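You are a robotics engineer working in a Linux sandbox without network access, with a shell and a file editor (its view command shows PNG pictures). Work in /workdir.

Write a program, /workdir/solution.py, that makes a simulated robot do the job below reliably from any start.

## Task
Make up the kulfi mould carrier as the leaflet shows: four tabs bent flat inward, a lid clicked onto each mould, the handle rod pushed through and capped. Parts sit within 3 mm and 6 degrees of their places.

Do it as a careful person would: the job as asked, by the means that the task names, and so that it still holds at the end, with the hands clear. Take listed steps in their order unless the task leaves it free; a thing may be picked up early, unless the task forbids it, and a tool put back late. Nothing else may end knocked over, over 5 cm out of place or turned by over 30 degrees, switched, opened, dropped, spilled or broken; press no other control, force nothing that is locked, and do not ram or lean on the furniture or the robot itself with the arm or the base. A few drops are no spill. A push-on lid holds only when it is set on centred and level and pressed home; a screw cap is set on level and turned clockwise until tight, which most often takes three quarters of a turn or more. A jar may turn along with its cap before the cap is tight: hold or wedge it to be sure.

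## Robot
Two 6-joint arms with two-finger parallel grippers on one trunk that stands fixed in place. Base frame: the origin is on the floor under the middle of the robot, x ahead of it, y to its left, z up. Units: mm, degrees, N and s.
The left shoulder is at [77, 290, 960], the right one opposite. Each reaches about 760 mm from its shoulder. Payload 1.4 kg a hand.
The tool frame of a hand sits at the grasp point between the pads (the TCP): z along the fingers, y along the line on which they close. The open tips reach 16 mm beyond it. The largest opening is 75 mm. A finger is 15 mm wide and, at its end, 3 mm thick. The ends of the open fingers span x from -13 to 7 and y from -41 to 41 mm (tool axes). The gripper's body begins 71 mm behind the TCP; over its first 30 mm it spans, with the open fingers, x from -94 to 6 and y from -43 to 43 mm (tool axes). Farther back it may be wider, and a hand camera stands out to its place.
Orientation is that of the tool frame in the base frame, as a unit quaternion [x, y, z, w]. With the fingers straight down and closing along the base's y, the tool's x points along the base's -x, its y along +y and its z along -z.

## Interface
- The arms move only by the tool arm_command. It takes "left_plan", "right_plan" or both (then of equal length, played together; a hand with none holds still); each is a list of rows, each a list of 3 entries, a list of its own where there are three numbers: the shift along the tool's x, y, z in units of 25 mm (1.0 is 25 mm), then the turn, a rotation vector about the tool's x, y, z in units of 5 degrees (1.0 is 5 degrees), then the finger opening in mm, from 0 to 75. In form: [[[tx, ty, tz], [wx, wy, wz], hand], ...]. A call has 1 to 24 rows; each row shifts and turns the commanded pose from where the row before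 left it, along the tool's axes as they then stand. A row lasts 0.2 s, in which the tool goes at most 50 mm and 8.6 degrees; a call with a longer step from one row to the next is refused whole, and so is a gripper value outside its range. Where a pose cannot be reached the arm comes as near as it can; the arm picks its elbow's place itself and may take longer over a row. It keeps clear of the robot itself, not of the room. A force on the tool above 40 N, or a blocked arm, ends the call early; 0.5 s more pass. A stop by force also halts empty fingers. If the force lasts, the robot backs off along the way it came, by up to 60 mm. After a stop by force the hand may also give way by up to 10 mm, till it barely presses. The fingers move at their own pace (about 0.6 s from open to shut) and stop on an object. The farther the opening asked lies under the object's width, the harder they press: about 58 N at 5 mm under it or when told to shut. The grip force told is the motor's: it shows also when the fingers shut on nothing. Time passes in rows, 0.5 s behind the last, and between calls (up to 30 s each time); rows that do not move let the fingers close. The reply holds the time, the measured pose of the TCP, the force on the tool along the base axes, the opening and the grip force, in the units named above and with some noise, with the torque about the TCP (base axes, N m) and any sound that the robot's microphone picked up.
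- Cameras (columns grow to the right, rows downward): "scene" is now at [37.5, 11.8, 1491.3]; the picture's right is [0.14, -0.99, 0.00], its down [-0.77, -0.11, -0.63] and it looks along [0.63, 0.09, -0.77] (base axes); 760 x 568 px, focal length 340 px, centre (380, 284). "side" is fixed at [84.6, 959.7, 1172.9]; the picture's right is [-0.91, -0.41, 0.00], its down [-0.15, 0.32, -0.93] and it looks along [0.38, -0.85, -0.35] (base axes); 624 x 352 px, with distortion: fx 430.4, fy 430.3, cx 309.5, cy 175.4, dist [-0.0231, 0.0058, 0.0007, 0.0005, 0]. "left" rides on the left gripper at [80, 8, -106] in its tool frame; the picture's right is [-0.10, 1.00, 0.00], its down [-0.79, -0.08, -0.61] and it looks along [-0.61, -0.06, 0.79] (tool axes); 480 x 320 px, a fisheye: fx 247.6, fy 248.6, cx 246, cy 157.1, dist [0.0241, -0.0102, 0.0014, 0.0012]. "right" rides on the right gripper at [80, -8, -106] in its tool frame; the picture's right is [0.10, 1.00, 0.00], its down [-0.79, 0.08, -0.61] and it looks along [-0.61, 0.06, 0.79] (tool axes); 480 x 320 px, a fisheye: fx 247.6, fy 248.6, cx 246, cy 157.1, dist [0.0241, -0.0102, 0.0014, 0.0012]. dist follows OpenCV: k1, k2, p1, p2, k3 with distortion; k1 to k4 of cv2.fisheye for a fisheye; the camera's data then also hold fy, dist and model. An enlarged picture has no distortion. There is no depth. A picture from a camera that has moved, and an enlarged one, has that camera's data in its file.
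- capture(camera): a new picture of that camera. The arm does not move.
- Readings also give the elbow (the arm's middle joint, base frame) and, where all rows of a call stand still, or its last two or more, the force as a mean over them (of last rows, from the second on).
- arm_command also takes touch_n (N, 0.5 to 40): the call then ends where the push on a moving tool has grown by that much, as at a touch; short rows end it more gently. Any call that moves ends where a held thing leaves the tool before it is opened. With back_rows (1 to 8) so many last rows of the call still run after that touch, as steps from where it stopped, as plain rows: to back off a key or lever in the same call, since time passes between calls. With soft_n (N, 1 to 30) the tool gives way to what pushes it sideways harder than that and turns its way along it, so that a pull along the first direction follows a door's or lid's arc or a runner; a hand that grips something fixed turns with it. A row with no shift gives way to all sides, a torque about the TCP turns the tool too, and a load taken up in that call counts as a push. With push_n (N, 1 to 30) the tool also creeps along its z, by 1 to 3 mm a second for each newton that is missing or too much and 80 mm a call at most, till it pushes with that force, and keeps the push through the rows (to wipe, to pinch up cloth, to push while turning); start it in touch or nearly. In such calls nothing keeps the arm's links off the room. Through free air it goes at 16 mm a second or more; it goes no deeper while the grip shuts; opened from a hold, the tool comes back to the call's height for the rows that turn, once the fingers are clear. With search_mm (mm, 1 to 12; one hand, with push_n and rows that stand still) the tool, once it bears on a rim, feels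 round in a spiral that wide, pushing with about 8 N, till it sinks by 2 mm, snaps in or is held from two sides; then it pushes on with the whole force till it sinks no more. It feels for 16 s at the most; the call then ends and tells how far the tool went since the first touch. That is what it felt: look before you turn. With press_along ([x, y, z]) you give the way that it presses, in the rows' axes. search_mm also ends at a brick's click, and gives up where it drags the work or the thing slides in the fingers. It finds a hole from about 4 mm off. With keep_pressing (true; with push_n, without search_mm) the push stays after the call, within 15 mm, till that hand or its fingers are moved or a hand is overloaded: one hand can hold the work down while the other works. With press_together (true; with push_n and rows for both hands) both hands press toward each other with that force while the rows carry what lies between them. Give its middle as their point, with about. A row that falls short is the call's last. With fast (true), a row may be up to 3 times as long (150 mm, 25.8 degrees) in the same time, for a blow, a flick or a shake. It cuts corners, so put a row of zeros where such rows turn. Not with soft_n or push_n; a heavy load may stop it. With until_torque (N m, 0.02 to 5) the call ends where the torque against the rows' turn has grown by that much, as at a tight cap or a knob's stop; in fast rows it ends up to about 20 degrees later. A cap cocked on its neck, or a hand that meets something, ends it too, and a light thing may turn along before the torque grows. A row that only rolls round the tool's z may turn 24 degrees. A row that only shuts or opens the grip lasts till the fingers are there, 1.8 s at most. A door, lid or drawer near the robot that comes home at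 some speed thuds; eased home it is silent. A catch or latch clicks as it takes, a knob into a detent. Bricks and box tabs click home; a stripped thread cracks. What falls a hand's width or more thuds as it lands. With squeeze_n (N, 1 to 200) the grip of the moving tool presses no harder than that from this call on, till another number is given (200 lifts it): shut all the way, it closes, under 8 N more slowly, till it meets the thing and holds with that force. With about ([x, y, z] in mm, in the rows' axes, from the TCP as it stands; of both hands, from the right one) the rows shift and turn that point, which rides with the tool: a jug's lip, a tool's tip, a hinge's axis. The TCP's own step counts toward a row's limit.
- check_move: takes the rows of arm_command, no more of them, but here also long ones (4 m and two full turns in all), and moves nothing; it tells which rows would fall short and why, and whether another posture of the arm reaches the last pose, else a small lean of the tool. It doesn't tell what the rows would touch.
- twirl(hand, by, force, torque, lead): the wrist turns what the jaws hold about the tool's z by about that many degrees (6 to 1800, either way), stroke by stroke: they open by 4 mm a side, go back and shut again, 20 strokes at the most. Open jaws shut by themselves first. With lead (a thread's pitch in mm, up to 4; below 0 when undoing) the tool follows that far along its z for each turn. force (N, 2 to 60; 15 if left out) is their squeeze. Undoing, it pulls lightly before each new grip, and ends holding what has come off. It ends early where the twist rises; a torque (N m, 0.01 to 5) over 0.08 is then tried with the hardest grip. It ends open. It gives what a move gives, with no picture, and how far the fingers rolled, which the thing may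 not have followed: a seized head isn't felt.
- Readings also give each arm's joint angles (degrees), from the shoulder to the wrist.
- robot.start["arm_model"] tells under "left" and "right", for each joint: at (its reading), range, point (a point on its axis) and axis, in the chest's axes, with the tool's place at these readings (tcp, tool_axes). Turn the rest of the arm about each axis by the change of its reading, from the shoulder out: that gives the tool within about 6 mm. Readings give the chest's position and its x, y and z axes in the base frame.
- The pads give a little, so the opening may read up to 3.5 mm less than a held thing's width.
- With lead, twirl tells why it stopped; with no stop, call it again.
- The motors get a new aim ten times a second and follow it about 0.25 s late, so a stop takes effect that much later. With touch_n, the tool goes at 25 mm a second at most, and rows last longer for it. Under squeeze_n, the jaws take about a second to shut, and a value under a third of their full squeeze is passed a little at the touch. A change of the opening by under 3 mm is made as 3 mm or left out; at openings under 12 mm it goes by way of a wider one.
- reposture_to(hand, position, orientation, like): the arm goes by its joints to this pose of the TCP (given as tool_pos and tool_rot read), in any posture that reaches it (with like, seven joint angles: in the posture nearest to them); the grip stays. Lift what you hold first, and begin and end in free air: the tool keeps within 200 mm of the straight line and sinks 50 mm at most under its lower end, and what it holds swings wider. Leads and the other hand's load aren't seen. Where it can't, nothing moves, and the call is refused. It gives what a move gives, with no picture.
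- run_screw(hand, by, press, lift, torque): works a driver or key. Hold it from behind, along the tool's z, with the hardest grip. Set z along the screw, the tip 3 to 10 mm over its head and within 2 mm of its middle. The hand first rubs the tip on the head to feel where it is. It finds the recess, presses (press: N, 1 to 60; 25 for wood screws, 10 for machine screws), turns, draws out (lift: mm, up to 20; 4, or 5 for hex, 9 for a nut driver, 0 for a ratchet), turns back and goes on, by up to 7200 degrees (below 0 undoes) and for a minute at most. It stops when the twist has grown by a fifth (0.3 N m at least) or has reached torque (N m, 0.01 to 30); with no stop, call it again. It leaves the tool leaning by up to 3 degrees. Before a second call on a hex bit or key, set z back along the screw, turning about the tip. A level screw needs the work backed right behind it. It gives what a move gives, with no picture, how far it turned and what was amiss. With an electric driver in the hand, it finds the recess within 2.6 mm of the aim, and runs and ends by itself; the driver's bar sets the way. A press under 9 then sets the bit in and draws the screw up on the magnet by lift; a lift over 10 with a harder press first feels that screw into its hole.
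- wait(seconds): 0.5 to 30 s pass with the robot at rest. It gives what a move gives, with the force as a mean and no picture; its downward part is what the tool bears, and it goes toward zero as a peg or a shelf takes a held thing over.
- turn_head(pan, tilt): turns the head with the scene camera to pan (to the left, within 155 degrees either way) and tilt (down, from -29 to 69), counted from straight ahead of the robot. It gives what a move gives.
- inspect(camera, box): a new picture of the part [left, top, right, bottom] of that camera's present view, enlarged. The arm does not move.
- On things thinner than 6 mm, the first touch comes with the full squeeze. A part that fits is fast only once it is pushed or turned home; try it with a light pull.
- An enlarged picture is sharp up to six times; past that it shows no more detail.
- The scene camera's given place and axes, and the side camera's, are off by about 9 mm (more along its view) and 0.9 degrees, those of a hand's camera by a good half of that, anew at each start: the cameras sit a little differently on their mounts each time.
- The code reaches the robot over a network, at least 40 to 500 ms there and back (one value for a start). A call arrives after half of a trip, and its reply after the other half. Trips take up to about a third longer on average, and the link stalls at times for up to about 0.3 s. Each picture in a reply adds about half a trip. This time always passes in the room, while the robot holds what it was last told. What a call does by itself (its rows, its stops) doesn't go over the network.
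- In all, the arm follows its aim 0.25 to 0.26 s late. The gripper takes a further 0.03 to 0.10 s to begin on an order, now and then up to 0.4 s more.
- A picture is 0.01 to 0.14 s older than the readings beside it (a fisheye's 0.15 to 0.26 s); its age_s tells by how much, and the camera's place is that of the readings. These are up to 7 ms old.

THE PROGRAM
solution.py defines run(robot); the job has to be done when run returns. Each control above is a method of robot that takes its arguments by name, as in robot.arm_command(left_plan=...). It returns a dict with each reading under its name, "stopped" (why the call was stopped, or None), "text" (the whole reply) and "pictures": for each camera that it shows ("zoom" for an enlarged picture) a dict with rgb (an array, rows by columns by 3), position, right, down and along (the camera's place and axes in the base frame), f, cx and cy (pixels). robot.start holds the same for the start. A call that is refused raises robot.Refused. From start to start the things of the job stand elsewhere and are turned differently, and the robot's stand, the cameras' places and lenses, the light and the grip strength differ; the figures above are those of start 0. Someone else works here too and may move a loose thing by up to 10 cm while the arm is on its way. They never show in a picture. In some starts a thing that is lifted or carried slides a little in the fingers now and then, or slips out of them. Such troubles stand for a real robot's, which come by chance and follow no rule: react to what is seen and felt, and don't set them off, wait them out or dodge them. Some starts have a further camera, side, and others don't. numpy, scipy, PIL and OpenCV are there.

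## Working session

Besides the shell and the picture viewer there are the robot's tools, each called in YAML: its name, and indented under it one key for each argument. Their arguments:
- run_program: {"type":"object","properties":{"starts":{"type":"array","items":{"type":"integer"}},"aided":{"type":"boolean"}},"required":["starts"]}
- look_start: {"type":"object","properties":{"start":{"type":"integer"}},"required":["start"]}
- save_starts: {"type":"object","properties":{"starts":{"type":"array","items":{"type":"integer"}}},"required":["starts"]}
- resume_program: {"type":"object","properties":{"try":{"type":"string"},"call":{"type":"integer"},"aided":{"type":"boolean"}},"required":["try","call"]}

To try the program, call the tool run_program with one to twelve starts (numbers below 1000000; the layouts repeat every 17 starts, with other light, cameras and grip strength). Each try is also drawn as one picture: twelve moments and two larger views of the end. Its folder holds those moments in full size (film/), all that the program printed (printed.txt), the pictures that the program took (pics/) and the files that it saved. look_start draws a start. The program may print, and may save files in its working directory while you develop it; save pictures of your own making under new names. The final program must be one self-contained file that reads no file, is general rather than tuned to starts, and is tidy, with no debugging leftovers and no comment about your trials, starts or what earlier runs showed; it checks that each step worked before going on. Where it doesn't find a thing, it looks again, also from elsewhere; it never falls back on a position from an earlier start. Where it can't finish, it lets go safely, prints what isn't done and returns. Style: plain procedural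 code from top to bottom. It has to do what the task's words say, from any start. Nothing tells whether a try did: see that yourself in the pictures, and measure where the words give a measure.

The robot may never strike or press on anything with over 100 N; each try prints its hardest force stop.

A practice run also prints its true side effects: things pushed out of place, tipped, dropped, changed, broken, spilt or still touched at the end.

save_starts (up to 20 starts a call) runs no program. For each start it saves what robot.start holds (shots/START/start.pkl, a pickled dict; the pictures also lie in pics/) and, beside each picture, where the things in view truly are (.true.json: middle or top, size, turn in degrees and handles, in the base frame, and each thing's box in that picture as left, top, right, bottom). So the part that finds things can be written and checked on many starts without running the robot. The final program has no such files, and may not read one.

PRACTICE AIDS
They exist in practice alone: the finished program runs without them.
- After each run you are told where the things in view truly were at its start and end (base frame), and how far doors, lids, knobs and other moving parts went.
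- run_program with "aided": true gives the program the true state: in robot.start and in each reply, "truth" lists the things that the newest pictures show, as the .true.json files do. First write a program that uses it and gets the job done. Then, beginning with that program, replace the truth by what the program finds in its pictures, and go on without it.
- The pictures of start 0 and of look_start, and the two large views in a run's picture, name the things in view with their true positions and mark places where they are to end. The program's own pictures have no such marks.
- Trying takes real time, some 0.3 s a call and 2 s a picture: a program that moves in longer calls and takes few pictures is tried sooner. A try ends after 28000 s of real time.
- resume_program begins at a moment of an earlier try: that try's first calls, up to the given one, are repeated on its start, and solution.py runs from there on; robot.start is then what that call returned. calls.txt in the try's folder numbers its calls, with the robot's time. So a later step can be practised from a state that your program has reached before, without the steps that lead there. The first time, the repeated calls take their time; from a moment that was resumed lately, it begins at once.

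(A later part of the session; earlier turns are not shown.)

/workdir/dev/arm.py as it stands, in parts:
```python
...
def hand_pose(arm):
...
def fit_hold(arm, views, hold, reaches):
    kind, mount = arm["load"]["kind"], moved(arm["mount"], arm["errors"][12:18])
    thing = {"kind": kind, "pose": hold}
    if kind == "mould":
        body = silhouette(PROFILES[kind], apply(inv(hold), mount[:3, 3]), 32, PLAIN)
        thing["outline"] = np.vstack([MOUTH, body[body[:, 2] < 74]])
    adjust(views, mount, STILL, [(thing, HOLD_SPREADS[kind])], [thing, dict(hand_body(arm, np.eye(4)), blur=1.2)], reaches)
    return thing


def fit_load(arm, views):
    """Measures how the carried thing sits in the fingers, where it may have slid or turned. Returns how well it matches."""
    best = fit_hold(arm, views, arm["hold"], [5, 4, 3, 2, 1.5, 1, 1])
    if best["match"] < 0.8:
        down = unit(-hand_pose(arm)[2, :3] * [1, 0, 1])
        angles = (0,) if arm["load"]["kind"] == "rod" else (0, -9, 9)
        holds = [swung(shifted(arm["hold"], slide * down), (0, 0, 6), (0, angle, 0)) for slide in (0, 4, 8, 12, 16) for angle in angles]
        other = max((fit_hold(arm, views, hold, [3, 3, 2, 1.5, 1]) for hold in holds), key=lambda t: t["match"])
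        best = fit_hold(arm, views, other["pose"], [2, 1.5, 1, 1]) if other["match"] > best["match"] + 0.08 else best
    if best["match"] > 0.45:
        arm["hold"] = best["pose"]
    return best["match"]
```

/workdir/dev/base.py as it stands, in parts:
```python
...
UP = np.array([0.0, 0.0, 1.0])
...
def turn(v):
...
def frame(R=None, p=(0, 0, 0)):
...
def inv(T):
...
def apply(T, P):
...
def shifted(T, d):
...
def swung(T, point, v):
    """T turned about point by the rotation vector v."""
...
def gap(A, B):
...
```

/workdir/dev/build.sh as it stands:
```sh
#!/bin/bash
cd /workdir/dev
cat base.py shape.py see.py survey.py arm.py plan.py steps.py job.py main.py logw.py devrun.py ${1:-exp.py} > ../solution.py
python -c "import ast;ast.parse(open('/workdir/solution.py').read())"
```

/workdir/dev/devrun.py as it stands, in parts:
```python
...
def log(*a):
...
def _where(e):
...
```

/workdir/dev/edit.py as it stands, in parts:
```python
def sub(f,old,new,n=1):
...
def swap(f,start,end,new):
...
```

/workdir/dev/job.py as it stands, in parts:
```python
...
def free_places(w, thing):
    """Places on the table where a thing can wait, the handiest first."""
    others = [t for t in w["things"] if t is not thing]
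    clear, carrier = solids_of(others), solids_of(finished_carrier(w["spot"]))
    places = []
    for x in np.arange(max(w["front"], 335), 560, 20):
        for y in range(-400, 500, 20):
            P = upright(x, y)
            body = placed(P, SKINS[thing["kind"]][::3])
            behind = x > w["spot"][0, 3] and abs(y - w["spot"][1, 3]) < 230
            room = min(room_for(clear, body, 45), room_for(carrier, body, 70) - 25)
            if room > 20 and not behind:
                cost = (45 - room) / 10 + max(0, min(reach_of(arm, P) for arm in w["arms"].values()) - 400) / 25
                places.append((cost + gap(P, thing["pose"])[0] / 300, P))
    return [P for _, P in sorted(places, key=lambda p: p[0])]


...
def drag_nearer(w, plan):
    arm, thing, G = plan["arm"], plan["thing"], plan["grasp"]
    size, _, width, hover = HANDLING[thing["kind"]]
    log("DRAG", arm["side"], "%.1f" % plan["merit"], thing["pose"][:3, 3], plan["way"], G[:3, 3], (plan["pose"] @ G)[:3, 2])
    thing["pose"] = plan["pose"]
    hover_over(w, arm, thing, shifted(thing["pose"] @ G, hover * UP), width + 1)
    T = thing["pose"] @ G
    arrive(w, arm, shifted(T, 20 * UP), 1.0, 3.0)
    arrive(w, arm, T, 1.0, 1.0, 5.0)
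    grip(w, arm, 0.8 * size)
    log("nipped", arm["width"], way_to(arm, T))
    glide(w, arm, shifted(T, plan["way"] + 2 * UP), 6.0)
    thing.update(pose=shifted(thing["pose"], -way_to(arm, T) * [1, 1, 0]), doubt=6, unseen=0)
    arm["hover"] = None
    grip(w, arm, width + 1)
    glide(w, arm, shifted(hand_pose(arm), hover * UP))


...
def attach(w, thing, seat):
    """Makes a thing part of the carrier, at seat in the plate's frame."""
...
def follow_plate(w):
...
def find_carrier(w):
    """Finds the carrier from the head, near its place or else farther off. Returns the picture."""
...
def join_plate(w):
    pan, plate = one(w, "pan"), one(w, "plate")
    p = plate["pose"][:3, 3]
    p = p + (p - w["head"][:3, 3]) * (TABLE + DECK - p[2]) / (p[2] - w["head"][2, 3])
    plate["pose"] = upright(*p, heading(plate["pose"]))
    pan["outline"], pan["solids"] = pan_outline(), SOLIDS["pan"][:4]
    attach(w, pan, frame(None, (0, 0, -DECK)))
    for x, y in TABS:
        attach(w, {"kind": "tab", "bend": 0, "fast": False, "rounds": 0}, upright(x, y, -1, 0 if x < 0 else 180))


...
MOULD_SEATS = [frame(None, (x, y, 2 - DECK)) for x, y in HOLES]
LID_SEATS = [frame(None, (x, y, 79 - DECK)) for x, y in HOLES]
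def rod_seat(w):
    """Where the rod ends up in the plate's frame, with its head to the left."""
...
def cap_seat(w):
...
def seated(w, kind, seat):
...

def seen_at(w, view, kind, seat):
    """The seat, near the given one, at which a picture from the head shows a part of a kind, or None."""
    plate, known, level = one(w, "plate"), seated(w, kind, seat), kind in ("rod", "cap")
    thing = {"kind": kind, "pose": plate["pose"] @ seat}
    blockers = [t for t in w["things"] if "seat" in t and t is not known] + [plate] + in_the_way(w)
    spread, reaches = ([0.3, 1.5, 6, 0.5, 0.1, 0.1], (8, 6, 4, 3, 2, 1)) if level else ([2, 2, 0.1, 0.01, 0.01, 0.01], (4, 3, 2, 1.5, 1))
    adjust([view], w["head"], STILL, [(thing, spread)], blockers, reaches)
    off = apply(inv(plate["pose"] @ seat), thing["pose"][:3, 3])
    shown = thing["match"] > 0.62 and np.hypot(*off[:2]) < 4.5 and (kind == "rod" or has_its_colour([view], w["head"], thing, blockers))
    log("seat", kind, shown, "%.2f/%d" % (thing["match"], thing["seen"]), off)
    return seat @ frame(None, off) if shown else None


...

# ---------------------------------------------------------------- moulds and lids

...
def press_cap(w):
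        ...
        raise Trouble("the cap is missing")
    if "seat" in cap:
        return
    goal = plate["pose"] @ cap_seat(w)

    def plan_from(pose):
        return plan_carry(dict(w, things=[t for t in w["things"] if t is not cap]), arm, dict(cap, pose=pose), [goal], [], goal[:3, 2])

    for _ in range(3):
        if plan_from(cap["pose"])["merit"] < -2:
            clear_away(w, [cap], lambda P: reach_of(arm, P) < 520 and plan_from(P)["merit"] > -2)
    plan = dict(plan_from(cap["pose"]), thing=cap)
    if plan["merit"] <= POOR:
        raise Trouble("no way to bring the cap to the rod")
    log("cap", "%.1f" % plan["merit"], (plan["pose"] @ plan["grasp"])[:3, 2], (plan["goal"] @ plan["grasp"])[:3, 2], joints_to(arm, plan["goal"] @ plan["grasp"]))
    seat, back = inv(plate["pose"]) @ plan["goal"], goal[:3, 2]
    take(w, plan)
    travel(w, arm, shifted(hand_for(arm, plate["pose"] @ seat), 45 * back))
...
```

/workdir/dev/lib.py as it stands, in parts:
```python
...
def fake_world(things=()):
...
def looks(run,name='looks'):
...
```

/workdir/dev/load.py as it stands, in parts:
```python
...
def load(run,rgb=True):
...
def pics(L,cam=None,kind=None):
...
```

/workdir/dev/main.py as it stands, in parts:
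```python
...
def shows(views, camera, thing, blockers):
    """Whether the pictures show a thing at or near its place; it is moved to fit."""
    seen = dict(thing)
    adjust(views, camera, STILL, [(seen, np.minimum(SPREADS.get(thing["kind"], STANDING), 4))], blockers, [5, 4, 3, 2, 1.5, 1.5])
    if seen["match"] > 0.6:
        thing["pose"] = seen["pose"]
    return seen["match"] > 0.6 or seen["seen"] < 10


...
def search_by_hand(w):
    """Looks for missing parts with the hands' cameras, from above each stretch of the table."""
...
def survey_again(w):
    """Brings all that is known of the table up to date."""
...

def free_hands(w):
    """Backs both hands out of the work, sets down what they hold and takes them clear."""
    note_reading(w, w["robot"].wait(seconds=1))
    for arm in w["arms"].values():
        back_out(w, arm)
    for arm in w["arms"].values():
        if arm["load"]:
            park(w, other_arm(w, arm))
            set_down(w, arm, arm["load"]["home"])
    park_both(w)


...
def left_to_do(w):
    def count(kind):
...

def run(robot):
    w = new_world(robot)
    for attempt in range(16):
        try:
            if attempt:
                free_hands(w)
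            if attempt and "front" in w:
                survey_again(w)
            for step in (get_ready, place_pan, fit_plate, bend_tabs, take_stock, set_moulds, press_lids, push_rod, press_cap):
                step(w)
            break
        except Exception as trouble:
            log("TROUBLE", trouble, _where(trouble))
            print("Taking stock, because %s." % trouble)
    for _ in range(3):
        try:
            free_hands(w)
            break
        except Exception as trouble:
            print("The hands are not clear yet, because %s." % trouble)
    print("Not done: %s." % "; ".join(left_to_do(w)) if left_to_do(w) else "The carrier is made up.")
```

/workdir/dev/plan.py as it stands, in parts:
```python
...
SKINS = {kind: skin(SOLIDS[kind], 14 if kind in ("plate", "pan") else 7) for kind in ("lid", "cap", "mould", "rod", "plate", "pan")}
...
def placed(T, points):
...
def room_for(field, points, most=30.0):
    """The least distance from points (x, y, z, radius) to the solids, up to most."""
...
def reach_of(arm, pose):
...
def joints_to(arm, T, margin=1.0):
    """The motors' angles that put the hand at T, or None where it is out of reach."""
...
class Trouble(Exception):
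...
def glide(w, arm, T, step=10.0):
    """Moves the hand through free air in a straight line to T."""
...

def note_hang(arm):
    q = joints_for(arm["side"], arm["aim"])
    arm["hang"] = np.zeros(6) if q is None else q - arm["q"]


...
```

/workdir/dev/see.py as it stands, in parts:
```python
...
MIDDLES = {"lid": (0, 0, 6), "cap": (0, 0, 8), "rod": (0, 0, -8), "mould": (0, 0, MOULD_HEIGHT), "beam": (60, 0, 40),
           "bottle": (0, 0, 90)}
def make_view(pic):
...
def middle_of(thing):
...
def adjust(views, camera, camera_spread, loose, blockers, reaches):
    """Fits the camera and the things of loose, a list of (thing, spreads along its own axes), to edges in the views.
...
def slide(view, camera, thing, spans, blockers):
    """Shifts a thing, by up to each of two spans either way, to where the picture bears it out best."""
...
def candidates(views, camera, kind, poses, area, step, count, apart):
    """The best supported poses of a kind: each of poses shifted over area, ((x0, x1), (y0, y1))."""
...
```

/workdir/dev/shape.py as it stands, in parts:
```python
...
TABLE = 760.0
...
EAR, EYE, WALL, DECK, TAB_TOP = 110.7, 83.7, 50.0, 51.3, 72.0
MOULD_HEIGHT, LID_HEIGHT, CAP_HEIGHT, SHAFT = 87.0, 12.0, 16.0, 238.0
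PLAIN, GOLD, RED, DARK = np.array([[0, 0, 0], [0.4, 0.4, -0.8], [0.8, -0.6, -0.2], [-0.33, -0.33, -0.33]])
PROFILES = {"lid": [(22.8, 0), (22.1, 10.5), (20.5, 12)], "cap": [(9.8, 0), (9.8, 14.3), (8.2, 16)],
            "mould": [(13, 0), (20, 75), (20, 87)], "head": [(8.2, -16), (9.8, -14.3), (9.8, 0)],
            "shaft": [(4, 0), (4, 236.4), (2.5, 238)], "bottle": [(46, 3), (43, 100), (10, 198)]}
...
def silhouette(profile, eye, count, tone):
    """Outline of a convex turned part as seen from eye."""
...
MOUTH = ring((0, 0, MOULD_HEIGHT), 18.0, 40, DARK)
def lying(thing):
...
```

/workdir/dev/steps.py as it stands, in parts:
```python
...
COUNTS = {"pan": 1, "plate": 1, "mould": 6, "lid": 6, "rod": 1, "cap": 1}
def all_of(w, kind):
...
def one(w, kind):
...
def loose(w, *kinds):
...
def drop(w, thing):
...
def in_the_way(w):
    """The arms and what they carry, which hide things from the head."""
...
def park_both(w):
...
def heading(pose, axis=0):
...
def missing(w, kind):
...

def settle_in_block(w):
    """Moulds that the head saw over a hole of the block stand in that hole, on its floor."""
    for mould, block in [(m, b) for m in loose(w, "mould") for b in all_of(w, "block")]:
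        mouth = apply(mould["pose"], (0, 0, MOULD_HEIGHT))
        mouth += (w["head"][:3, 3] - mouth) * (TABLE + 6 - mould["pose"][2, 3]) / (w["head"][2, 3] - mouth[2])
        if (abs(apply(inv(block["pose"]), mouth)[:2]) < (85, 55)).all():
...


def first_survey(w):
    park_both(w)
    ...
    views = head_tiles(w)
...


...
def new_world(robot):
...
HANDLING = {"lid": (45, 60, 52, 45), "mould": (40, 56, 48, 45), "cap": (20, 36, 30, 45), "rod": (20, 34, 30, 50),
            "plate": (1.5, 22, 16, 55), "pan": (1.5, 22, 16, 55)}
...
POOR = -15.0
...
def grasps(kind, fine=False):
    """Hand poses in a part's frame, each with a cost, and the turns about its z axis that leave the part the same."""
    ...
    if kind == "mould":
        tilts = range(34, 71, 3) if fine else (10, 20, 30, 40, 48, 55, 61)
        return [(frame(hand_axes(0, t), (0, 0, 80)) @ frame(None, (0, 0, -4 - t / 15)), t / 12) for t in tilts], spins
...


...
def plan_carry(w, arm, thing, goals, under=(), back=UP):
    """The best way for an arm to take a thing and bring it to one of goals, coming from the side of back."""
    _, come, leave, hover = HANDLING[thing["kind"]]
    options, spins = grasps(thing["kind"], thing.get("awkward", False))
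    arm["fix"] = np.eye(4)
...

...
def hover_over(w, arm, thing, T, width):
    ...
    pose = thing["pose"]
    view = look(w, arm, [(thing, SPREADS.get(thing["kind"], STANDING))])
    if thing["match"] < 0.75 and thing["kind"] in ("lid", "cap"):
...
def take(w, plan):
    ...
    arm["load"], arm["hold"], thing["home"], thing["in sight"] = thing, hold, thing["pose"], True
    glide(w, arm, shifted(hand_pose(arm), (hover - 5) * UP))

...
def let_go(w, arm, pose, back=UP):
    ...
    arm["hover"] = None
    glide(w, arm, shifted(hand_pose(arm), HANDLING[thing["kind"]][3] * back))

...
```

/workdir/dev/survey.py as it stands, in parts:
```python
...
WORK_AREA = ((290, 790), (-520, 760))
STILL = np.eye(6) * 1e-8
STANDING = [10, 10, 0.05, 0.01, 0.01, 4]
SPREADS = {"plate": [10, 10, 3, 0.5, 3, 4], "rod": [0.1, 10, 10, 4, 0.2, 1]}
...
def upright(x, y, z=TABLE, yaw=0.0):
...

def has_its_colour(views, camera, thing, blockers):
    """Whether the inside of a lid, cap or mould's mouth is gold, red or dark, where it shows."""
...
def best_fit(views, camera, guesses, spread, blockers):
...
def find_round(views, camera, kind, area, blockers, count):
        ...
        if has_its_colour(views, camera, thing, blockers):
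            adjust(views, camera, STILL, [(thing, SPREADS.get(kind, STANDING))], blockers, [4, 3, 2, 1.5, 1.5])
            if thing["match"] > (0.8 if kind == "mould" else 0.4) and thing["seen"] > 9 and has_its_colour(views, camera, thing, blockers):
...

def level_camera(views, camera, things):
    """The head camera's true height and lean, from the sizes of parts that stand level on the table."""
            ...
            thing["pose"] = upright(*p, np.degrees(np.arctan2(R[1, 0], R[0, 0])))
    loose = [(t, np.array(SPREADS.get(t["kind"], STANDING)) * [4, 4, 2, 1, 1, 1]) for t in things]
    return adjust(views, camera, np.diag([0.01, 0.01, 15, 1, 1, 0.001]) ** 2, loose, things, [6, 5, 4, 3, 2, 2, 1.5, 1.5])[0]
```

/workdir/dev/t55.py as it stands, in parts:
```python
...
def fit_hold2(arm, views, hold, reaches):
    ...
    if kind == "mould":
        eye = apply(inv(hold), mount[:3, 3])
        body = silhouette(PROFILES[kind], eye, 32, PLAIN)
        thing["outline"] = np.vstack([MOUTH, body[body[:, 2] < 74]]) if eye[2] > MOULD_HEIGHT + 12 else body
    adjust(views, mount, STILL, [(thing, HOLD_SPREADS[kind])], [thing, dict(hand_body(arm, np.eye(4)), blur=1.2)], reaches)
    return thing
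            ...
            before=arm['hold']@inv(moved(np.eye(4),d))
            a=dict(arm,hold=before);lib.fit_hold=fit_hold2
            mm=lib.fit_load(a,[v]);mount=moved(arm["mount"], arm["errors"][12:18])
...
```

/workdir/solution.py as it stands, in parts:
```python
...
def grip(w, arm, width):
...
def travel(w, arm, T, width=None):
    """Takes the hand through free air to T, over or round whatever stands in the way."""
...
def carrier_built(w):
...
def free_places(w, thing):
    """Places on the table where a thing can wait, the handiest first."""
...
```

View /workdir/dev/a.png

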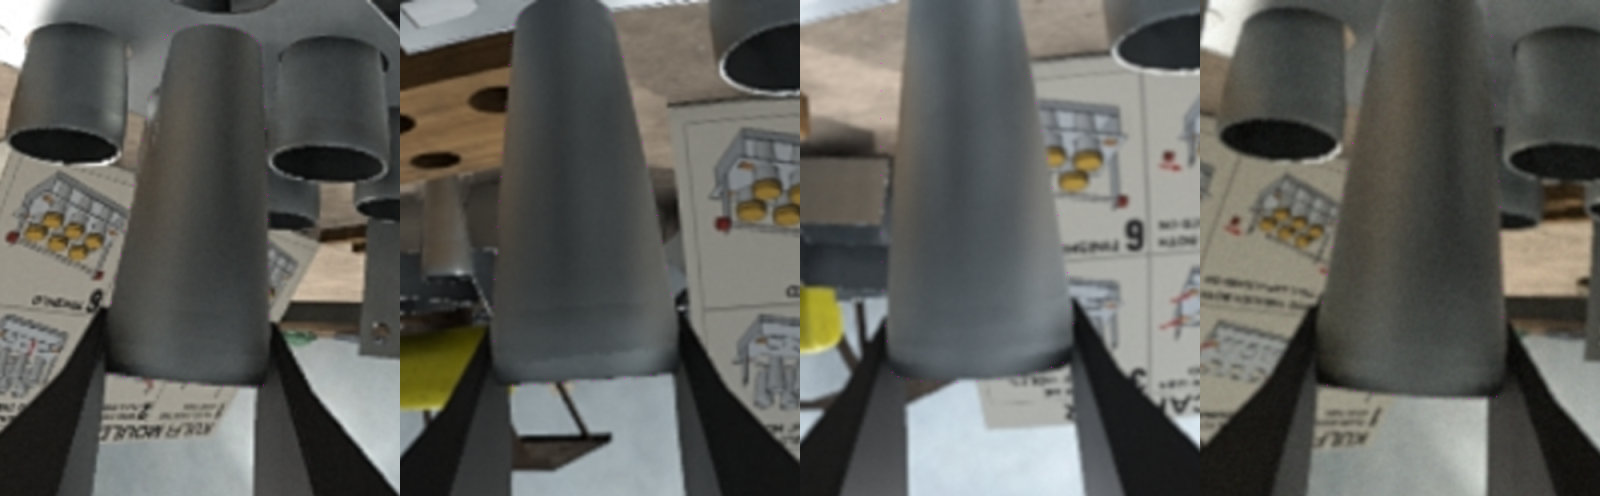

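```bash
cd /workdir/dev; cat edit.py; python - <<'E'
from edit import *
sub('arm.py','''        body = silhouette(PROFILES[kind], apply(inv(hold), mount[:3, 3]), 32, PLAIN)
        thing["outline"] = np.vstack([MOUTH, body[body[:, 2] < 74]])
''','''        eye = apply(inv(hold), mount[:3, 3])
        body = silhouette(PROFILES[kind], eye, 32, PLAIN)
        thing["outline"] = np.vstack([MOUTH, body[body[:, 2] < 74]]) if eye[2] > MOULD_HEIGHT + 8 else body
''')
sub('arm.py','''angles = (0,) if arm["load"]["kind"] == "rod" else (0, -9, 9)''','''angles = (0,) if arm["load"]["kind"] in ("rod", "mould") else (0, -9, 9)''')
E
sed -i 's/lib.fit_hold=fit_hold2/pass/' t55.py; python t55.py | awk '{print}' | sed 's/[][]/ /g' | awk '{a=$NF<0?-$NF:$NF; x=$(NF-2)<0?-$(NF-2):$(NF-2); if (a>2||x>2.5||$1=="start57") print}'
```

```text
def sub(f,old,new,n=1):
    s=open(f).read(); assert s.count(old)>=1,(f,old); assert n==0 or s.count(old)==n,(f,old,s.count(old)); open(f,'w').write(s.replace(old,new))
def swap(f,start,end,new):
    s=open(f).read();a=s.index(start);b=s.index(end,a+1) if end else len(s);open(f,'w').write(s[:a]+new+s[b:])
start29 339 40 eye 118 0.87   3.5  -1.1  -2.79  -> 0.88   3.44 -1.11 -2.79 
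start47 345 55 eye 81 0.72   5.85  1.44 -8.47  -> 0.79  2.84 1.09 1.03 
start53 262 61 eye 67 0.59  -0.65  1.93 -1.11  -> 0.71  -3.12  1.11  0.63 
start54 251 30 eye 136 0.88   0.43 -1.48 -2.84  -> 0.87   0.4  -1.44 -2.86 
start56 322 30 eye 133 0.87  -4.42  0.53  3.57  -> 0.87  -4.44  0.58  3.57 
start56 398 55 eye 82 0.87   6.28  0.53 -5.84  -> 0.91   2.98  1.06 -3.38 
start57 313 61 eye 69 0.61   12.93   3.02 -16.3   -> 0.55  -0.25  0.35  0.18 
start58 288 55 eye 81 0.69  0.65 0.09 0.79  -> 0.81   0.07 -0.37  2.06 
```

```bash
cd /workdir/dev; cat base.py | sed -n 1,200p | grep -n "^def \|^[A-Z_]* =" ; grep -n -A6 "^def swung\|^def hand_axes\|^def gap\|^def moved" base.py; cat t44.py dry.py
```

```text
7:SIDES = {"left": 1.0, "right": -1.0}
8:UP = np.array([0.0, 0.0, 1.0])
11:def unit(v):
16:def turn(v):
20:def turn_vector(R):
24:def frame(R=None, p=(0, 0, 0)):
32:def inv(T):
36:def apply(T, P):
40:def moved(T, x):
45:def difference(A, B):
49:def shifted(T, d):
53:def blend(A, B, t):
57:def swung(T, point, v):
62:def gap(A, B):
66:def hand_axes(azimuth, tilt, roll=0.0):
70:LOW = np.array([-148.0, -88, 2, -88, 2, -118])
71:HIGH = np.array([173.0, 118, 175, 88, 178, 118])
74:def link_frames(side, q):
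86:def joints_for(side, T):
106:def read_pose(r, side):
110:def read_joints(r, side):
114:def camera_pose(pic):
119:def to_pixels(pic, C):
132:def to_rays(pic, uv):
40:def moved(T, x):
41-    """T shifted by x[:3] and turned about its own origin by x[3:], both along the outer axes."""
42-    return frame(turn(x[3:6]) @ T[:3, :3], T[:3, 3] + x[:3])
43-
44-
45-def difference(A, B):
46-    return np.r_[A[:3, 3] - B[:3, 3], turn_vector(A[:3, :3] @ B[:3, :3].T)]
--
57:def swung(T, point, v):
58-    """T turned about point by the rotation vector v."""
59-    return frame(turn(v), np.array(point) - turn(v) @ point) @ T
60-
61-
62:def gap(A, B):
63-    return np.linalg.norm(A[:3, 3] - B[:3, 3]), np.linalg.norm(turn_vector(A[:3, :3].T @ B[:3, :3]))
64-
65-
66:def hand_axes(azimuth, tilt, roll=0.0):
67-    return turn([0, 0, azimuth]) @ turn([0, 180 - tilt, 0]) @ turn([0, 0, roll])
68-
69-
70-LOW = np.array([-148.0, -88, 2, -88, 2, -118])
71-HIGH = np.array([173.0, 118, 175, 88, 178, 118])
72-
from lib import *
import glob
np.set_printoptions(precision=2,suppress=True,linewidth=150)
for f in ['/workdir/runs/027_start30/ck_surveyagain_890.80_213.0_188.4.pkl',glob.glob('/workdir/runs/028_start47/ck_setmoulds*')[0]]:
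  w=pickle.load(open(f,'rb'))
  lid=max(loose(w,'lid'),key=lambda t:t['pose'][0,3]);print(lid['pose'][:3,3])
  for arm in w['arms'].values():
    arm['fix']=np.eye(4);t=time.time();p=plan_drag(w,arm,lid);print(time.time()-t,p['merit'],p.get('way'),p.get('grasp',np.eye(4))[:3,3])
    if p['merit']>POOR:
        l2=dict(lid,pose=shifted(lid['pose'],p['way']));w2=dict(w,things=[t for t in w['things'] if t is not lid]);print(plan_carry(w2,arm,l2,[])['merit'],joints_to(arm,p['pose']@p['grasp']))
from lib import *
import lib,copy
from layouts import layout
W=pickle.load(open('world.pkl','rb'))
def world_for(k):
    if k in W: things=[{'kind':t['kind'],'pose':t['pose']} for t in W[k][1]]
    else:
        things=[]
        if k==0: things=[{'kind':t['kind'],'pose':t['pose']} for t in pickle.load(open(glob.glob('/workdir/runs/006_start0/ck_cal*')[0],'rb'))['things']]
        else: return None
    for kind, under in (("plate", "cover"), ("rod", "cradle")):
        for t in [t for t in things if t["kind"] == kind]:
            along = t["pose"][:3, 0 if kind == "plate" else 2]
            things.append({"kind": under, "pose": upright(*t["pose"][:2, 3], TABLE, np.degrees(np.arctan2(along[1], along[0])))})
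    things+=[{'kind':'bottle','pose':t['pose']@frame(None,(-91,1166,0))} for t in things if t['kind']=='beam']
    w=fake_world(things);w["front"] = min(t["pose"][0, 3] for t in things if t["kind"] in ("lid", "cap", "mould", "rod"))
    for arm in w['arms'].values():
        arm['errors'][:]=0;arm['aim']=arm['read']=link_frames(arm['side'],arm['q'])[-1]
    return w
out=[]
def send(w,moves):
    for arm,poses in moves:
        w['rows']=w.get('rows',0)+len(poses)
        arm['aim']=arm['read']=poses[-1];q=joints_for(arm['side'],poses[-1])
        if q is not None: arm['q']=q
        arm['width']=max(arm['grip'],w.get('size',0)-1 if arm['grip']==0 and w.get('taking') else arm['width'] if arm['load'] else 0)
    w['heard']='snap'
def sight_load(*a): return 0
def wound_up(arm,T,force=None,point=None):
    if joints_to(arm,T,-1.5) is None: raise Trouble('reach')
    return T
def look(w,arm,focus=()):
    for t,_ in focus:
        t['match'],t['seen']=1,100
        w['size']=HANDLING[t['kind']][0]
def head_look(w,focus,*a,**k):
    for arm in w['arms'].values():
        if arm['load']: carried_thing(arm)
    for t,_ in focus: t['match'],t['seen']=1,100
_take=take
def take(w,plan):
    z=(plan['pose']@plan['grasp'])[2,2]
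    g=plan['goal'];out.append('%s%s%.0f/%.0f%s'%(plan['arm']['side'][0].upper(),plan['thing']['kind'][:3],np.degrees(np.arccos(-z)),plan['merit'],'>(%d,%d)'%tuple(g[:2,3]) if g is not None and abs(g[2,3]-TABLE)<0.1 else ''))
    w['taking']=True;_take(w,plan);w['taking']=False
def log(*a):
    if a[0] in('twist','poke'): out.append('%s%s%s'%(a[1][0].upper(),a[0][0],a[2])+('l%d' %a[3] if a[0]=='twist' and a[3] else '')+('short' if a[0]=='twist' and a[4]<45 else ''))
    if a[0] in ('rod','cap'): out.append(' '.join(str(np.round(x,1)) if not isinstance(x,str) else x for x in a))
def feel_for_slots(*a): return True
def seen_bend(*a): return 90
def review(w):
    park_both(w);return []
for n in 'send sight_load wound_up look head_look take log feel_for_slots seen_bend review'.split(): setattr(lib,n,globals()[n])
if __name__=='__main__':
    for k in [int(a) for a in sys.argv[1:]] or [0]+list(W):
        w=world_for(k);out.clear();t0=time.time()
        try:
            for step in (place_pan,fit_plate,bend_tabs,set_moulds,press_lids,push_rod,press_cap):
                step(w);out.append('|')
        except Trouble as e: out.append('TROUBLE '+str(e))
        print(k,'%.0fs'%(time.time()-t0),w['rows'],*out,flush=True)
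```

```bash
cd /workdir/dev; cat > t56.py <<'E'
from lib import *
w=pickle.load(open(glob.glob('/workdir/runs/033_start57/ck_surveyagain_398*')[0],'rb'))
for t in loose(w,'mould','lid'): drop(w,t)
plate=one(w,'plate');goal=plate['pose']@MOULD_SEATS[2]
for x,y in ((400,-100),(480,-150),(560,-100),(620,-250),(540,60),(560,200),(420,330),(630,-50)):
    row=[]
    for yaw in range(0,360,30):
        P=frame(turn([0,0,yaw])@turn([0,84.7,0]),(x,y,TABLE+13));P=P@frame(None,(0,0,-50))
        P[2,3]=TABLE+13
        t={'kind':'mould','pose':P,'awkward':True}
        w2=dict(w,things=[q for q in w['things'] if q['kind'] not in('block',)])
        ps=[plan_carry(w2,a,t,[]) for a in w['arms'].values()]
        row.append('/'.join('%2.0f'%p['merit'] if p['merit']>POOR else ' .' for p in ps))
    print((x,y),' '.join(row),flush=True)
E
time python t56.py
```

```text
(400, -100)  ./ 2  1/ . -0/ 2  ./ .  ./ 1  ./ 1  0/ .  1/ . -0/ .  ./ 1  ./ 2  ./ 3
(480, -150)  ./ . -10/ .  0/ 0  ./ 1  ./ 0  ./ 0 -4/ . -1/ .  ./ .  ./ 1  ./ 2  ./ 1
(560, -100)  ./ .  ./ . -4/ . -2/-3  ./ 0  ./ 0  ./ . -1/ .  ./ .  ./ 1  ./ 0  ./ .
(620, -250)  ./ .  ./ .  ./ .  ./-1  ./ 1  ./ .  ./ .  ./ .  ./ .  ./ .  ./ .  ./ .
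(540, 60)  ./ . -7/ .  1/ .  0/ .  ./ .  ./ .  ./ . -7/ .  1/ . -4/-4  ./-1  ./ .
(560, 200)  ./ .  ./ .  1/ .  1/ .  ./ .  ./ .  ./ .  ./ . -0/ .  1/ . -8/ .  ./ .
(420, 330)  2/ .  ./ .  ./ .  ./ . -11/ .  ./ .  ./ .  ./ .  ./ .  ./ .  ./ . -5/ .
(630, -50)  ./ .  ./ .  ./ . -1/ .  ./-3  ./ 0  ./ . -3/ .  ./ .  ./ 0  ./-8  ./ .
real	0m49.822s
user	0m49.648s
sys	0m0.050s
```

```bash
cd /workdir/dev; python - <<'E'
from edit import *
# drawing back within reach
sub('plan.py','''def note_hang(arm):''','''def draw_back(w, arm, way):
    """Moves the hand off by way, or by as much of it as the arm can reach."""
    poses = [shifted(hand_pose(arm), part * way) for part in (1, 0.8, 0.6, 0.4)]
    glide(w, arm, next((T for T in poses if joints_to(arm, T, -1.0) is not None), poses[-1]))


def note_hang(arm):''')
sub('steps.py','''    glide(w, arm, shifted(hand_pose(arm), (hover - 5) * UP))''','''    draw_back(w, arm, thing.pop("lift", hover - 5) * UP)''')
sub('steps.py','''    glide(w, arm, shifted(hand_pose(arm), HANDLING[thing["kind"]][3] * back))''','''    draw_back(w, arm, HANDLING[thing["kind"]][3] * back)''')
sub('job.py','''    glide(w, arm, shifted(hand_pose(arm), hover * UP))''','''    draw_back(w, arm, hover * UP)''')
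# seats
swap('job.py','def seen_at(','# ---------------------------------------------------------------- moulds and lids','''def leaning(pose, off):
    """The pose of a seated mould if it leant in its hole so that its mouth were off by off."""
    return swung(pose, apply(pose, (0, 0, DECK - 2)), np.degrees(np.cross(UP, off)) / (MOULD_HEIGHT - DECK + 2))


def seen_at(w, view, kind, seat):
    """How far off a seat, along the seat's axes, a picture from the head shows a part of a kind. None if it shows none there."""
    plate, known, level = one(w, "plate"), seated(w, kind, seat), kind in ("rod", "cap")
    pose = plate["pose"] @ seat
    thing = {"kind": kind, "pose": pose}
    blockers = [t for t in w["things"] if "seat" in t and t is not known] + [plate] + in_the_way(w)
    if not level:
        slide(view, w["head"], thing, 12 * np.eye(3)[:2], blockers)
    if kind == "mould":
        thing["pose"] = leaning(pose, (thing["pose"] - pose)[:3, 3])
    spread, reaches = ([0.3, 1.5, 6, 0.5, 0.1, 0.1], (8, 6, 4, 3, 2, 1)) if level else ([2, 2, 0.1, 0.01, 0.01, 0.01], (3, 2, 1.5, 1))
    adjust([view], w["head"], STILL, [(thing, spread)], blockers, reaches)
    off = apply(inv(pose), middle_of(thing)) - MIDDLES[kind]
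    near = np.hypot(*off[:2]) < {"mould": 15, "lid": 7}.get(kind, 4.5)
    log("seat", kind, near, "%.2f/%d" % (thing["match"], thing["seen"]), off)
    return off if near and thing["match"] > 0.62 and (kind == "rod" or has_its_colour([view], w["head"], thing, blockers)) else None


def review(w):
    """Checks from the head which parts sit on the carrier. Returns the kinds of those that don't sit as they were thought to."""
    park_both(w)
    view, plate, amiss = find_carrier(w), one(w, "plate"), []
    for thing in loose(w, "mould", "lid", "cap", "rod"):
        if thing["pose"][2, 3] > TABLE + DECK or (abs(apply(inv(plate["pose"]), thing["pose"][:3, 3])[:2]) < (100, 55)).all():
            drop(w, thing)
    places = [("rod", rod_seat(w)), ("cap", cap_seat(w))] + [("lid", s) for s in LID_SEATS] + [("mould", s) for s in MOULD_SEATS]
    for kind, seat in places:
        known = seated(w, kind, seat)
        covered = kind == "mould" and seated(w, "lid", shifted(seat, 77 * UP))
        if (known or missing(w, kind) > 0) and not covered:
            off = seen_at(w, view, kind, seat)
            drop(w, known)
            if off is not None and kind == "mould" and np.hypot(*off[:2]) > 4:
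                w["things"].append({"kind": kind, "pose": plate["pose"] @ leaning(seat, off), "lift": 68})
            elif off is not None:
                attach(w, known or {"kind": kind, "fast": kind in ("mould", "rod")}, seat @ frame(None, off))
            amiss += [kind] if known and not seated(w, kind, seat) else []
    return amiss


def confirm(w):
    for kind in review(w):
        raise Trouble("a %s does not sit in its place" % kind)


''')
# lying moulds
sub('survey.py','''def has_its_colour(''','''def fallen(x, y, yaw):
    """The pose of a mould that lies on its side."""
    return frame(turn([0, 0, yaw]) @ turn([0, 84.7, 0]), (x, y, TABLE + 13))


def spread_of(thing):
    """How far a thing may be from where it was last seen, along and about its own axes."""
    return SPREADS["rod"] if lying(thing) else SPREADS.get(thing["kind"], STANDING)


def has_its_colour(''')
sub('survey.py','''def level_camera(''','''def find_fallen_mould(views, camera, area, blockers):
    guesses = candidates(views, camera, "mould", [fallen(0, 0, yaw) for yaw in range(0, 360, 10)], area, 4, 12, 15)
    mould = best_fit(views, camera, guesses, SPREADS["rod"], blockers)
    return mould if mould["match"] > 0.7 and mould["seen"] > 30 else None


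def level_camera(''')
sub('survey.py','[(thing, SPREADS.get(kind, STANDING))], blockers, [4, 3, 2, 1.5, 1.5])','[(thing, STANDING)], blockers, [4, 3, 2, 1.5, 1.5])')
sub('survey.py','np.array(SPREADS.get(t["kind"], STANDING))','np.array(spread_of(t))')
sub('steps.py','[(thing, SPREADS.get(thing["kind"], STANDING))]','[(thing, spread_of(thing))]')
sub('main.py','np.minimum(SPREADS.get(thing["kind"], STANDING), 4)','np.minimum(spread_of(thing), 4)')
sub('steps.py','''        tilts = range(34, 71, 3) if fine else''','''        tilts = (*range(34, 71, 3), 80, 90, 105, 120) if fine else''')
sub('steps.py','''grasps(thing["kind"], thing.get("awkward", False))''','''grasps(thing["kind"], thing.get("awkward") or lying(thing))''')
swap('job.py','''    for x in np.arange(max(w["front"], 335), 560, 20):''','''    return [P for _, P in sorted(places''','''    for x, y in [(x, y) for x in np.arange(max(w["front"], 335), 560, 20) for y in range(-400, 500, 20)]:
        for P in (fallen(x, y, 90), fallen(x, y, 270)) if lying(thing) else (upright(x, y),):
            body = placed(P, SKINS[thing["kind"]][::3])
            behind = x > w["spot"][0, 3] and abs(y - w["spot"][1, 3]) < 230
            room = min(room_for(clear, body, 45), room_for(carrier, body, 70) - 25)
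            if room > 20 and not behind:
                cost = (45 - room) / 10 + max(0, min(reach_of(arm, P) for arm in w["arms"].values()) - 400) / 25
                places.append((cost + gap(P, thing["pose"])[0] / 300, P))
''')
swap('steps.py','def settle_in_block(','def first_survey(','''def seen_at_height(w, point, z):
    """The point at a height that the head sees in the same direction as the given one."""
    return point + (w["head"][:3, 3] - point) * (z - point[2]) / (w["head"][2, 3] - point[2])


def settle(w):
    """Moulds that the head saw over a hole of the block stand on that hole's floor; a rod out of its cradle lies on the table."""
    for mould, block in [(m, b) for m in loose(w, "mould") for b in all_of(w, "block") if not lying(m)]:
        mouth = seen_at_height(w, middle_of(mould), TABLE + 6 + MOULD_HEIGHT)
        if (abs(apply(inv(block["pose"]), mouth)[:2]) < (85, 55)).all():
            mould["pose"] = upright(*mouth[:2], TABLE + 6)
    for rod, cradle in zip(loose(w, "rod"), all_of(w, "cradle")):
        ends = apply(rod["pose"], [(0, 0, 0), (0, 0, SHAFT)])
        if abs(apply(inv(cradle["pose"]), ends)[:, 1]).max() > 12:
            head, tip = seen_at_height(w, ends[0], TABLE + 10), seen_at_height(w, ends[1], TABLE + 4)
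            rod["pose"] = frame(turn([0, 0, np.degrees(np.arctan2(*(tip - head)[1::-1]))]) @ turn([0, 91.4, 0]), head)


''')
sub('steps.py','settle_in_block(w)','settle(w)')
sub('main.py','''    settle_in_block(w)
    log("surveyed", {k: missing(w, k) for k in COUNTS if missing(w, k)})
''','''    while missing(w, "mould") > 0 and (mould := find_fallen_mould(views, w["head"], WORK_AREA, w["things"] + arms)):
        w["things"].append(mould)
    settle(w)
    log("surveyed", {k: missing(w, k) for k in COUNTS if missing(w, k)}, [(t["kind"], t["match"], t["pose"][:3, 3]) for t in loose(w, "mould") if lying(t)])
''')
sub('job.py','''    p = plate["pose"][:3, 3]
    p = p + (p - w["head"][:3, 3]) * (TABLE + DECK - p[2]) / (p[2] - w["head"][2, 3])
    plate["pose"] = upright(*p, heading(plate["pose"]))''','''    plate["pose"] = upright(*seen_at_height(w, plate["pose"][:3, 3], TABLE + DECK), heading(plate["pose"]))''')
swap('main.py','def run(robot):','''    for _ in range(3):
        try:''','''def run(robot):
    w, troubles = new_world(robot), []
    while len(troubles) < 24 and troubles[-5:] != troubles[-1:] * 5 + [None] * (not troubles):
        try:
            if troubles:
                free_hands(w)
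            if troubles and "front" in w:
                survey_again(w)
            for step in (get_ready, place_pan, fit_plate, bend_tabs, take_stock, set_moulds, press_lids, push_rod, press_cap):
                step(w)
            break
        except Exception as trouble:
            log("TROUBLE", trouble, _where(trouble))
            print("Taking stock, because %s." % trouble)
            troubles.append((str(trouble), left_to_do(w)))
''')
sub('main.py','''    while len(troubles) < 24 and troubles[-5:] != troubles[-1:] * 5 + [None] * (not troubles):''','''    while len(troubles) < 24 and all(troubles.count(t) < 6 for t in troubles):''')
E
grep -n "middle_of" *.py | grep -v "^t[0-9]" | cut -c1-150
```

```text
job.py:419:    off = apply(inv(pose), middle_of(thing)) - MIDDLES[kind]
see.py:63:def middle_of(thing):
see.py:101:                uv, n, g, ok = project(view, camera, M, middle_of(thing))
see.py:152:    n = project(view, camera, M, middle_of(probe))[1]
steps.py:127:        mouth = seen_at_height(w, middle_of(mould), TABLE + 6 + MOULD_HEIGHT)
```

```bash
cd /workdir/dev; python - <<'E'
from edit import *
swap('main.py','''    while missing(w, "mould") > 0 and''','def free_hands','''    settle(w)
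    search_by_hand(w)
    while missing(w, "mould") > 0 and (mould := find_fallen_mould(views, w["head"], WORK_AREA, w["things"] + arms)):
        w["things"].append(mould)
    log("surveyed", {k: missing(w, k) for k in COUNTS if missing(w, k)}, [(t["match"], t["pose"][:3, 3]) for t in loose(w, "mould") if lying(t)])


''')
E
cat > t57.py <<'E'
from lib import *
import lib,re
out=[]
lib.log=lambda *a: out.append(a)
for run in sorted(glob.glob('/workdir/runs/033_*')):
    run=os.path.basename(run)
    notes=open(f'/workdir/runs/{run}/notes.txt').read()
    ns=sorted({int(x) for x in re.findall(r'\[(\d+)\] seat',notes)})[:3]
    L=load(run,False);P={p['n']:p for p in pics(L)}
    for n,head,things,focus in looks(run,'heads'):
        if n in ns:
            w=fake_world(things);w['head']=head;plate=one(w,'plate');follow_plate(w)
            v=make_view(dict(P[n],rgb=np.array(Image.open(P[n]['file']).convert('RGB'))))
            row=[]
            for kind,seats in (('rod',[rod_seat(w)]),('cap',[cap_seat(w)]),('lid',LID_SEATS),('mould',MOULD_SEATS)):
                for s in seats:
                    if kind=='mould' and seated(w,'lid',shifted(s,77*UP)): continue
                    k=seated(w,kind,s) is not None
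                    off=seen_at(w,v,kind,s)
                    m=out[-1][3].split('/')[0]
                    if k and off is not None: row.append('%s%s/%.1f'%(kind[0],m[1:] if m<'1' else '',np.hypot(*off[:2])))
                    elif k or off is not None: row.append('!!%s known=%s %s %s'%(kind,k,m,out[-1][4]))
            print(run[4:],n,*row)
E
python t57.py
```

```text
start51 391 m.75/1.2 m.97/1.1 m/0.5 m/1.6 m/0.6 m.93/1.0
start51 547 l/1.9 l/0.6 l/1.3 l.96/0.7 l/1.6 l.98/1.1
start51 660 r/0.0 c/0.0 l/1.4 l/0.9 l/1.6 l/0.2 l/1.5 l/1.1
start52 339 m.72/1.0 m/1.5 m/0.6 m.93/1.3 m.95/0.7 m.97/1.5
start52 506 l/1.5 l/1.2 l/1.4 l/1.0 l/1.3 l/0.9
start52 616 r.98/0.8 c/0.0 l/1.4 l/1.5 l/1.4 l/1.3 l/1.6 l/0.6
start53 322 m/1.2 m/0.6 m/1.7 m/0.1 m/1.2 m.95/0.3
start53 462 l/0.7 l.96/0.9 l.98/1.7 l.96/1.2 l.94/1.5 l.93/2.0
start53 564 r.99/1.3 c/0.8 l.98/0.8 l.96/0.6 l.98/1.8 l.98/0.9 l.98/1.1 l.98/1.1
start54 265 m/0.2 m/1.2
start54 362 m/0.2 m/1.0 m/1.4 m.97/0.8 m/1.3 m.97/1.3
start54 506 l/1.0 l/0.5 l/1.5 l.98/1.5 l.98/1.3 l.96/0.9
start55 380 m.90/0.4 m.65/0.4 m/0.9 m.88/0.4 m.82/0.5 m.78/0.8
start55 555 l.98/0.2 l/1.5 l.98/1.2 l.98/1.4 l/0.5 l/1.6
start55 666 r/0.4 c/0.5 l/0.2 l/1.5 l/1.0 l.98/1.6 l/0.9 l/1.7
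start56 436 m.90/0.7 m.78/1.1 !!mould known=True 0.55 [-0.71  0.71  0.02] m.95/0.3 m.72/1.3 m/0.4
start56 578 l/1.3 l/1.9 l/1.5 l.98/1.7 l.98/1.8 l/1.7
start56 678 r.97/1.8 c.90/2.1 l/1.1 l/2.1 l/0.7 l/1.2 l/1.6 l/1.0
start57 374 m.78/1.2 m/1.5 m.80/0.6 m/0.1 m.97/0.5 m.80/11.9
start57 379 m.75/1.1 m/1.5 m.80/0.5 m/0.1 m.95/0.5 !!mould known=False 0.82 [ 2.12 11.53 -1.57]
start57 398 m.75/1.1 m/1.5 m.80/0.5 m/0.1 m.93/0.5 !!mould known=False 0.85 [ 2.13 11.54 -1.57]
start58 326 m.75/0.6 m.97/0.5 m.90/0.8 m/1.4 m/3.5 m.93/0.7
start58 468 l.94/1.4 l/1.1 l/1.4 l.96/0.7 l.98/1.4 l.98/1.0
start58 590 r.98/0.2 c/2.1 l.98/1.0 l/1.2 l/1.0 l.96/1.2 l.98/1.3 l/1.5
start59 398 m/0.9 m/1.6 m/0.9 m/1.7 m/1.6 m/0.9
start59 534 l.98/1.3 l/1.5 l/1.6 l.98/1.6 l.98/0.8 l/1.3
start59 654 r/0.1 c/1.3 l/1.0 l.98/1.4 l/1.3 l/1.1 l/1.8 l.98/1.0
start61 394 m/1.2 m/1.1 m/1.4 m/1.4 m/1.6 m.75/1.1
start61 580 l.98/1.5 l.98/0.9 l/1.5 l/1.2 l/0.8 l.96/1.6
start61 690 r.98/0.8 c/0.6 l.96/1.4 l.96/1.2 l/1.6 l.98/1.4 l.98/1.3 l/1.3
start64 377 m/1.2 m.97/0.9 m.85/0.9 m/0.9 m/0.2 m/1.2
start64 513 l/1.0 l.96/1.2 !!lid known=False 1.00 [ 0.76 -0.67 -0.01] l.98/1.3 l.98/1.6 !!mould known=True 0.35 [12.21 10.3  -3.53] m/1.2
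start64 532 l/1.0 l.96/1.3 !!lid known=False 0.98 [ 0.79 -0.68 -0.01] l.96/1.3 l.98/1.6 m/1.2
start65 353 m.93/0.6 m.82/1.4 m.80/0.6 m/1.0 m/1.0 m.93/1.0
start65 485 l.98/0.2 l.96/0.4 l.98/0.3 l.94/1.7 l.94/0.6 l.96/0.6
start65 584 r/0.7 c/1.0 l/1.7 l/1.0 l.98/1.2 l.96/1.7 l.98/1.1 l/1.5
```

```bash
cd /workdir/dev; python - <<'E'
from edit import *
swap('job.py','''    pose = plate["pose"] @ seat
    thing = {"kind": kind, "pose": pose}''','''    off = apply(inv(pose), middle_of''','''    pose = plate["pose"] @ seat
    guesses = [{"kind": kind, "pose": pose}]
    blockers = [t for t in w["things"] if "seat" in t and t is not known] + [plate] + in_the_way(w)
    if kind == "mould":
        aside = dict(guesses[0])
        slide(view, w["head"], aside, 12 * np.eye(3)[:2], blockers)
        guesses.append({"kind": kind, "pose": leaning(pose, (aside["pose"] - pose)[:3, 3])})
    spread, reaches = ([0.3, 1.5, 6, 0.5, 0.1, 0.1], (8, 6, 4, 3, 2, 1)) if level else ([2, 2, 0.1, 0.01, 0.01, 0.01], (4, 3, 2, 1.5, 1))
    for guess in guesses:
        adjust([view], w["head"], STILL, [(guess, spread)], blockers, reaches)
    thing = max(guesses, key=lambda t: t["match"])
''')
E
python t57.py | grep " m" | cut -c1-150
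```

```text
start51 391 m/1.6 m/1.3 m/0.5 m/1.6 m/0.6 m/1.2
start52 339 m/1.3 m/1.5 m/0.6 m/1.3 m/0.8 m/1.5
start53 322 m/1.2 m/0.6 m/1.7 m/0.3 m/1.2 m/0.6
start54 265 m/0.2 m/1.2
start54 362 m/0.4 m/1.0 m/1.4 m/0.9 m/1.4 m/1.4
start55 380 m/0.6 m.88/0.7 m/0.9 m/0.6 m/0.7 m/1.0
start56 436 m/1.0 m/1.5 m/1.5 m/0.4 m.75/1.3 m/0.4
start57 374 m/1.6 m/1.5 m.95/0.8 m/0.1 m/0.6 m.80/11.9
start57 379 m/1.6 m/1.5 m.97/0.8 m/0.1 m/0.5 !!mould known=False 0.82 [ 2.12 11.53 -1.57]
start57 398 m/1.6 m/1.5 m.97/0.8 m/0.1 m/0.5 !!mould known=False 0.82 [ 2.12 11.54 -1.57]
start58 326 m.97/1.3 m/0.7 m.97/1.1 m/1.4 m/3.5 m/0.7
start59 398 m/0.9 m/1.6 m/0.9 m/1.7 m/1.7 m/0.9
start61 394 m/1.2 m/1.2 m/1.4 m/1.4 m/1.5 m/1.5
start64 377 m/1.3 m/1.1 m/1.0 m/0.9 m/0.2 m/1.2
start64 513 l/1.0 l.98/1.2 !!lid known=False 1.00 [ 0.76 -0.66 -0.01] l.98/1.3 l.98/1.6 !!mould known=True 0.82 [0.05 2.59 0.  ] m/1.2
start64 532 l/1.0 l.96/1.3 !!lid known=False 0.98 [ 0.79 -0.68 -0.01] l.96/1.3 l.98/1.6 m/1.2
start65 353 m/0.7 m/1.7 m.97/1.0 m/1.0 m/1.2 m/1.2
```

```bash
cd /workdir/dev; cat exp6.py logw.py; cat > exp7.py <<'E'


# practice only: let things fall on purpose, to rehearse the recovery
def bend_tabs(w): pass
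def press_lids(w): pass
def press_cap(w): pass
_N = {"mould": 0, "rod": 0, "lean": 0}
_take2 = take
_rng = np.random.default_rng()


def take(w, plan):
    _take2(w, plan)
    arm, kind = plan["arm"], plan["thing"]["kind"]
    if kind in _N and carrier_built(w):
        _N[kind] += 1
        if (kind, _N[kind]) in (("mould", 1), ("mould", 4), ("rod", 1)):
            if kind == "mould":
                P = [P for P in free_places(w, dict(plan["thing"], pose=upright(*plan["pose"][:2, 3])))[:40] if reach_of(arm, P) < 560]
                P = P[_rng.integers(len(P))]
                T = shifted(hand_pose(arm), (P - plan["pose"])[:3, 3] + 50 * UP)
                if joints_to(arm, T) is not None:
                    travel(w, arm, T)
            else:
                draw_back(w, arm, np.array([45, 0, 20.0]))
            log("DROPPING", kind)
            grip(w, arm, 70)
            raise Trouble("dropped on purpose")


_enter = enter


def enter(w, arm, T, stops, back=UP):
    return _enter(w, arm, T, stops, back)


_let_go = let_go


def let_go(w, arm, pose, back=UP):
    if arm["load"]["kind"] == "mould" and len([t for t in all_of(w, "mould") if "seat" in t]) == 5 and not _N["lean"] and pose[2, 3] > TABLE + 1:
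        _N["lean"] = 1
        H = hand_pose(arm)
        for s in (1, -1):
            T = shifted(swung(H, apply(pose, (0, 0, 49)), s * 12 * H[:3, 1]), 3 * UP)
            if joints_to(arm, T) is not None:
                log("LEANING")
                glide(w, arm, T, 6.0)
                break
    _let_go(w, arm, pose, back)
E
./build.sh exp7.py; cp ../solution.py old/034.py; cd ..
```

```text
FROM = "*"
def bend_tabs(w): pass
def set_moulds(w): pass
def press_lids(w): pass
import pickle as _pickle


class Logged:
    def __init__(self, robot):
        self.robot, self.start, self.Refused, self.n = robot, robot.start, robot.Refused, 0
        self.file = open("log.pkl", "wb")
        self.note("start", {}, robot.start)

    def note(self, name, args, r):
        lean = dict(r)
        lean["pictures"] = {c: {k: v for k, v in p.items() if k != "rgb"} for c, p in r.get("pictures", {}).items()}
        _pickle.dump((self.n, name, args, lean), self.file)
        self.file.flush()

    def __getattr__(self, name):
        def call(**args):
            self.n += 1
            r = getattr(self.robot, name)(**args)
            self.note(name, args, r)
            return r
        return call
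```

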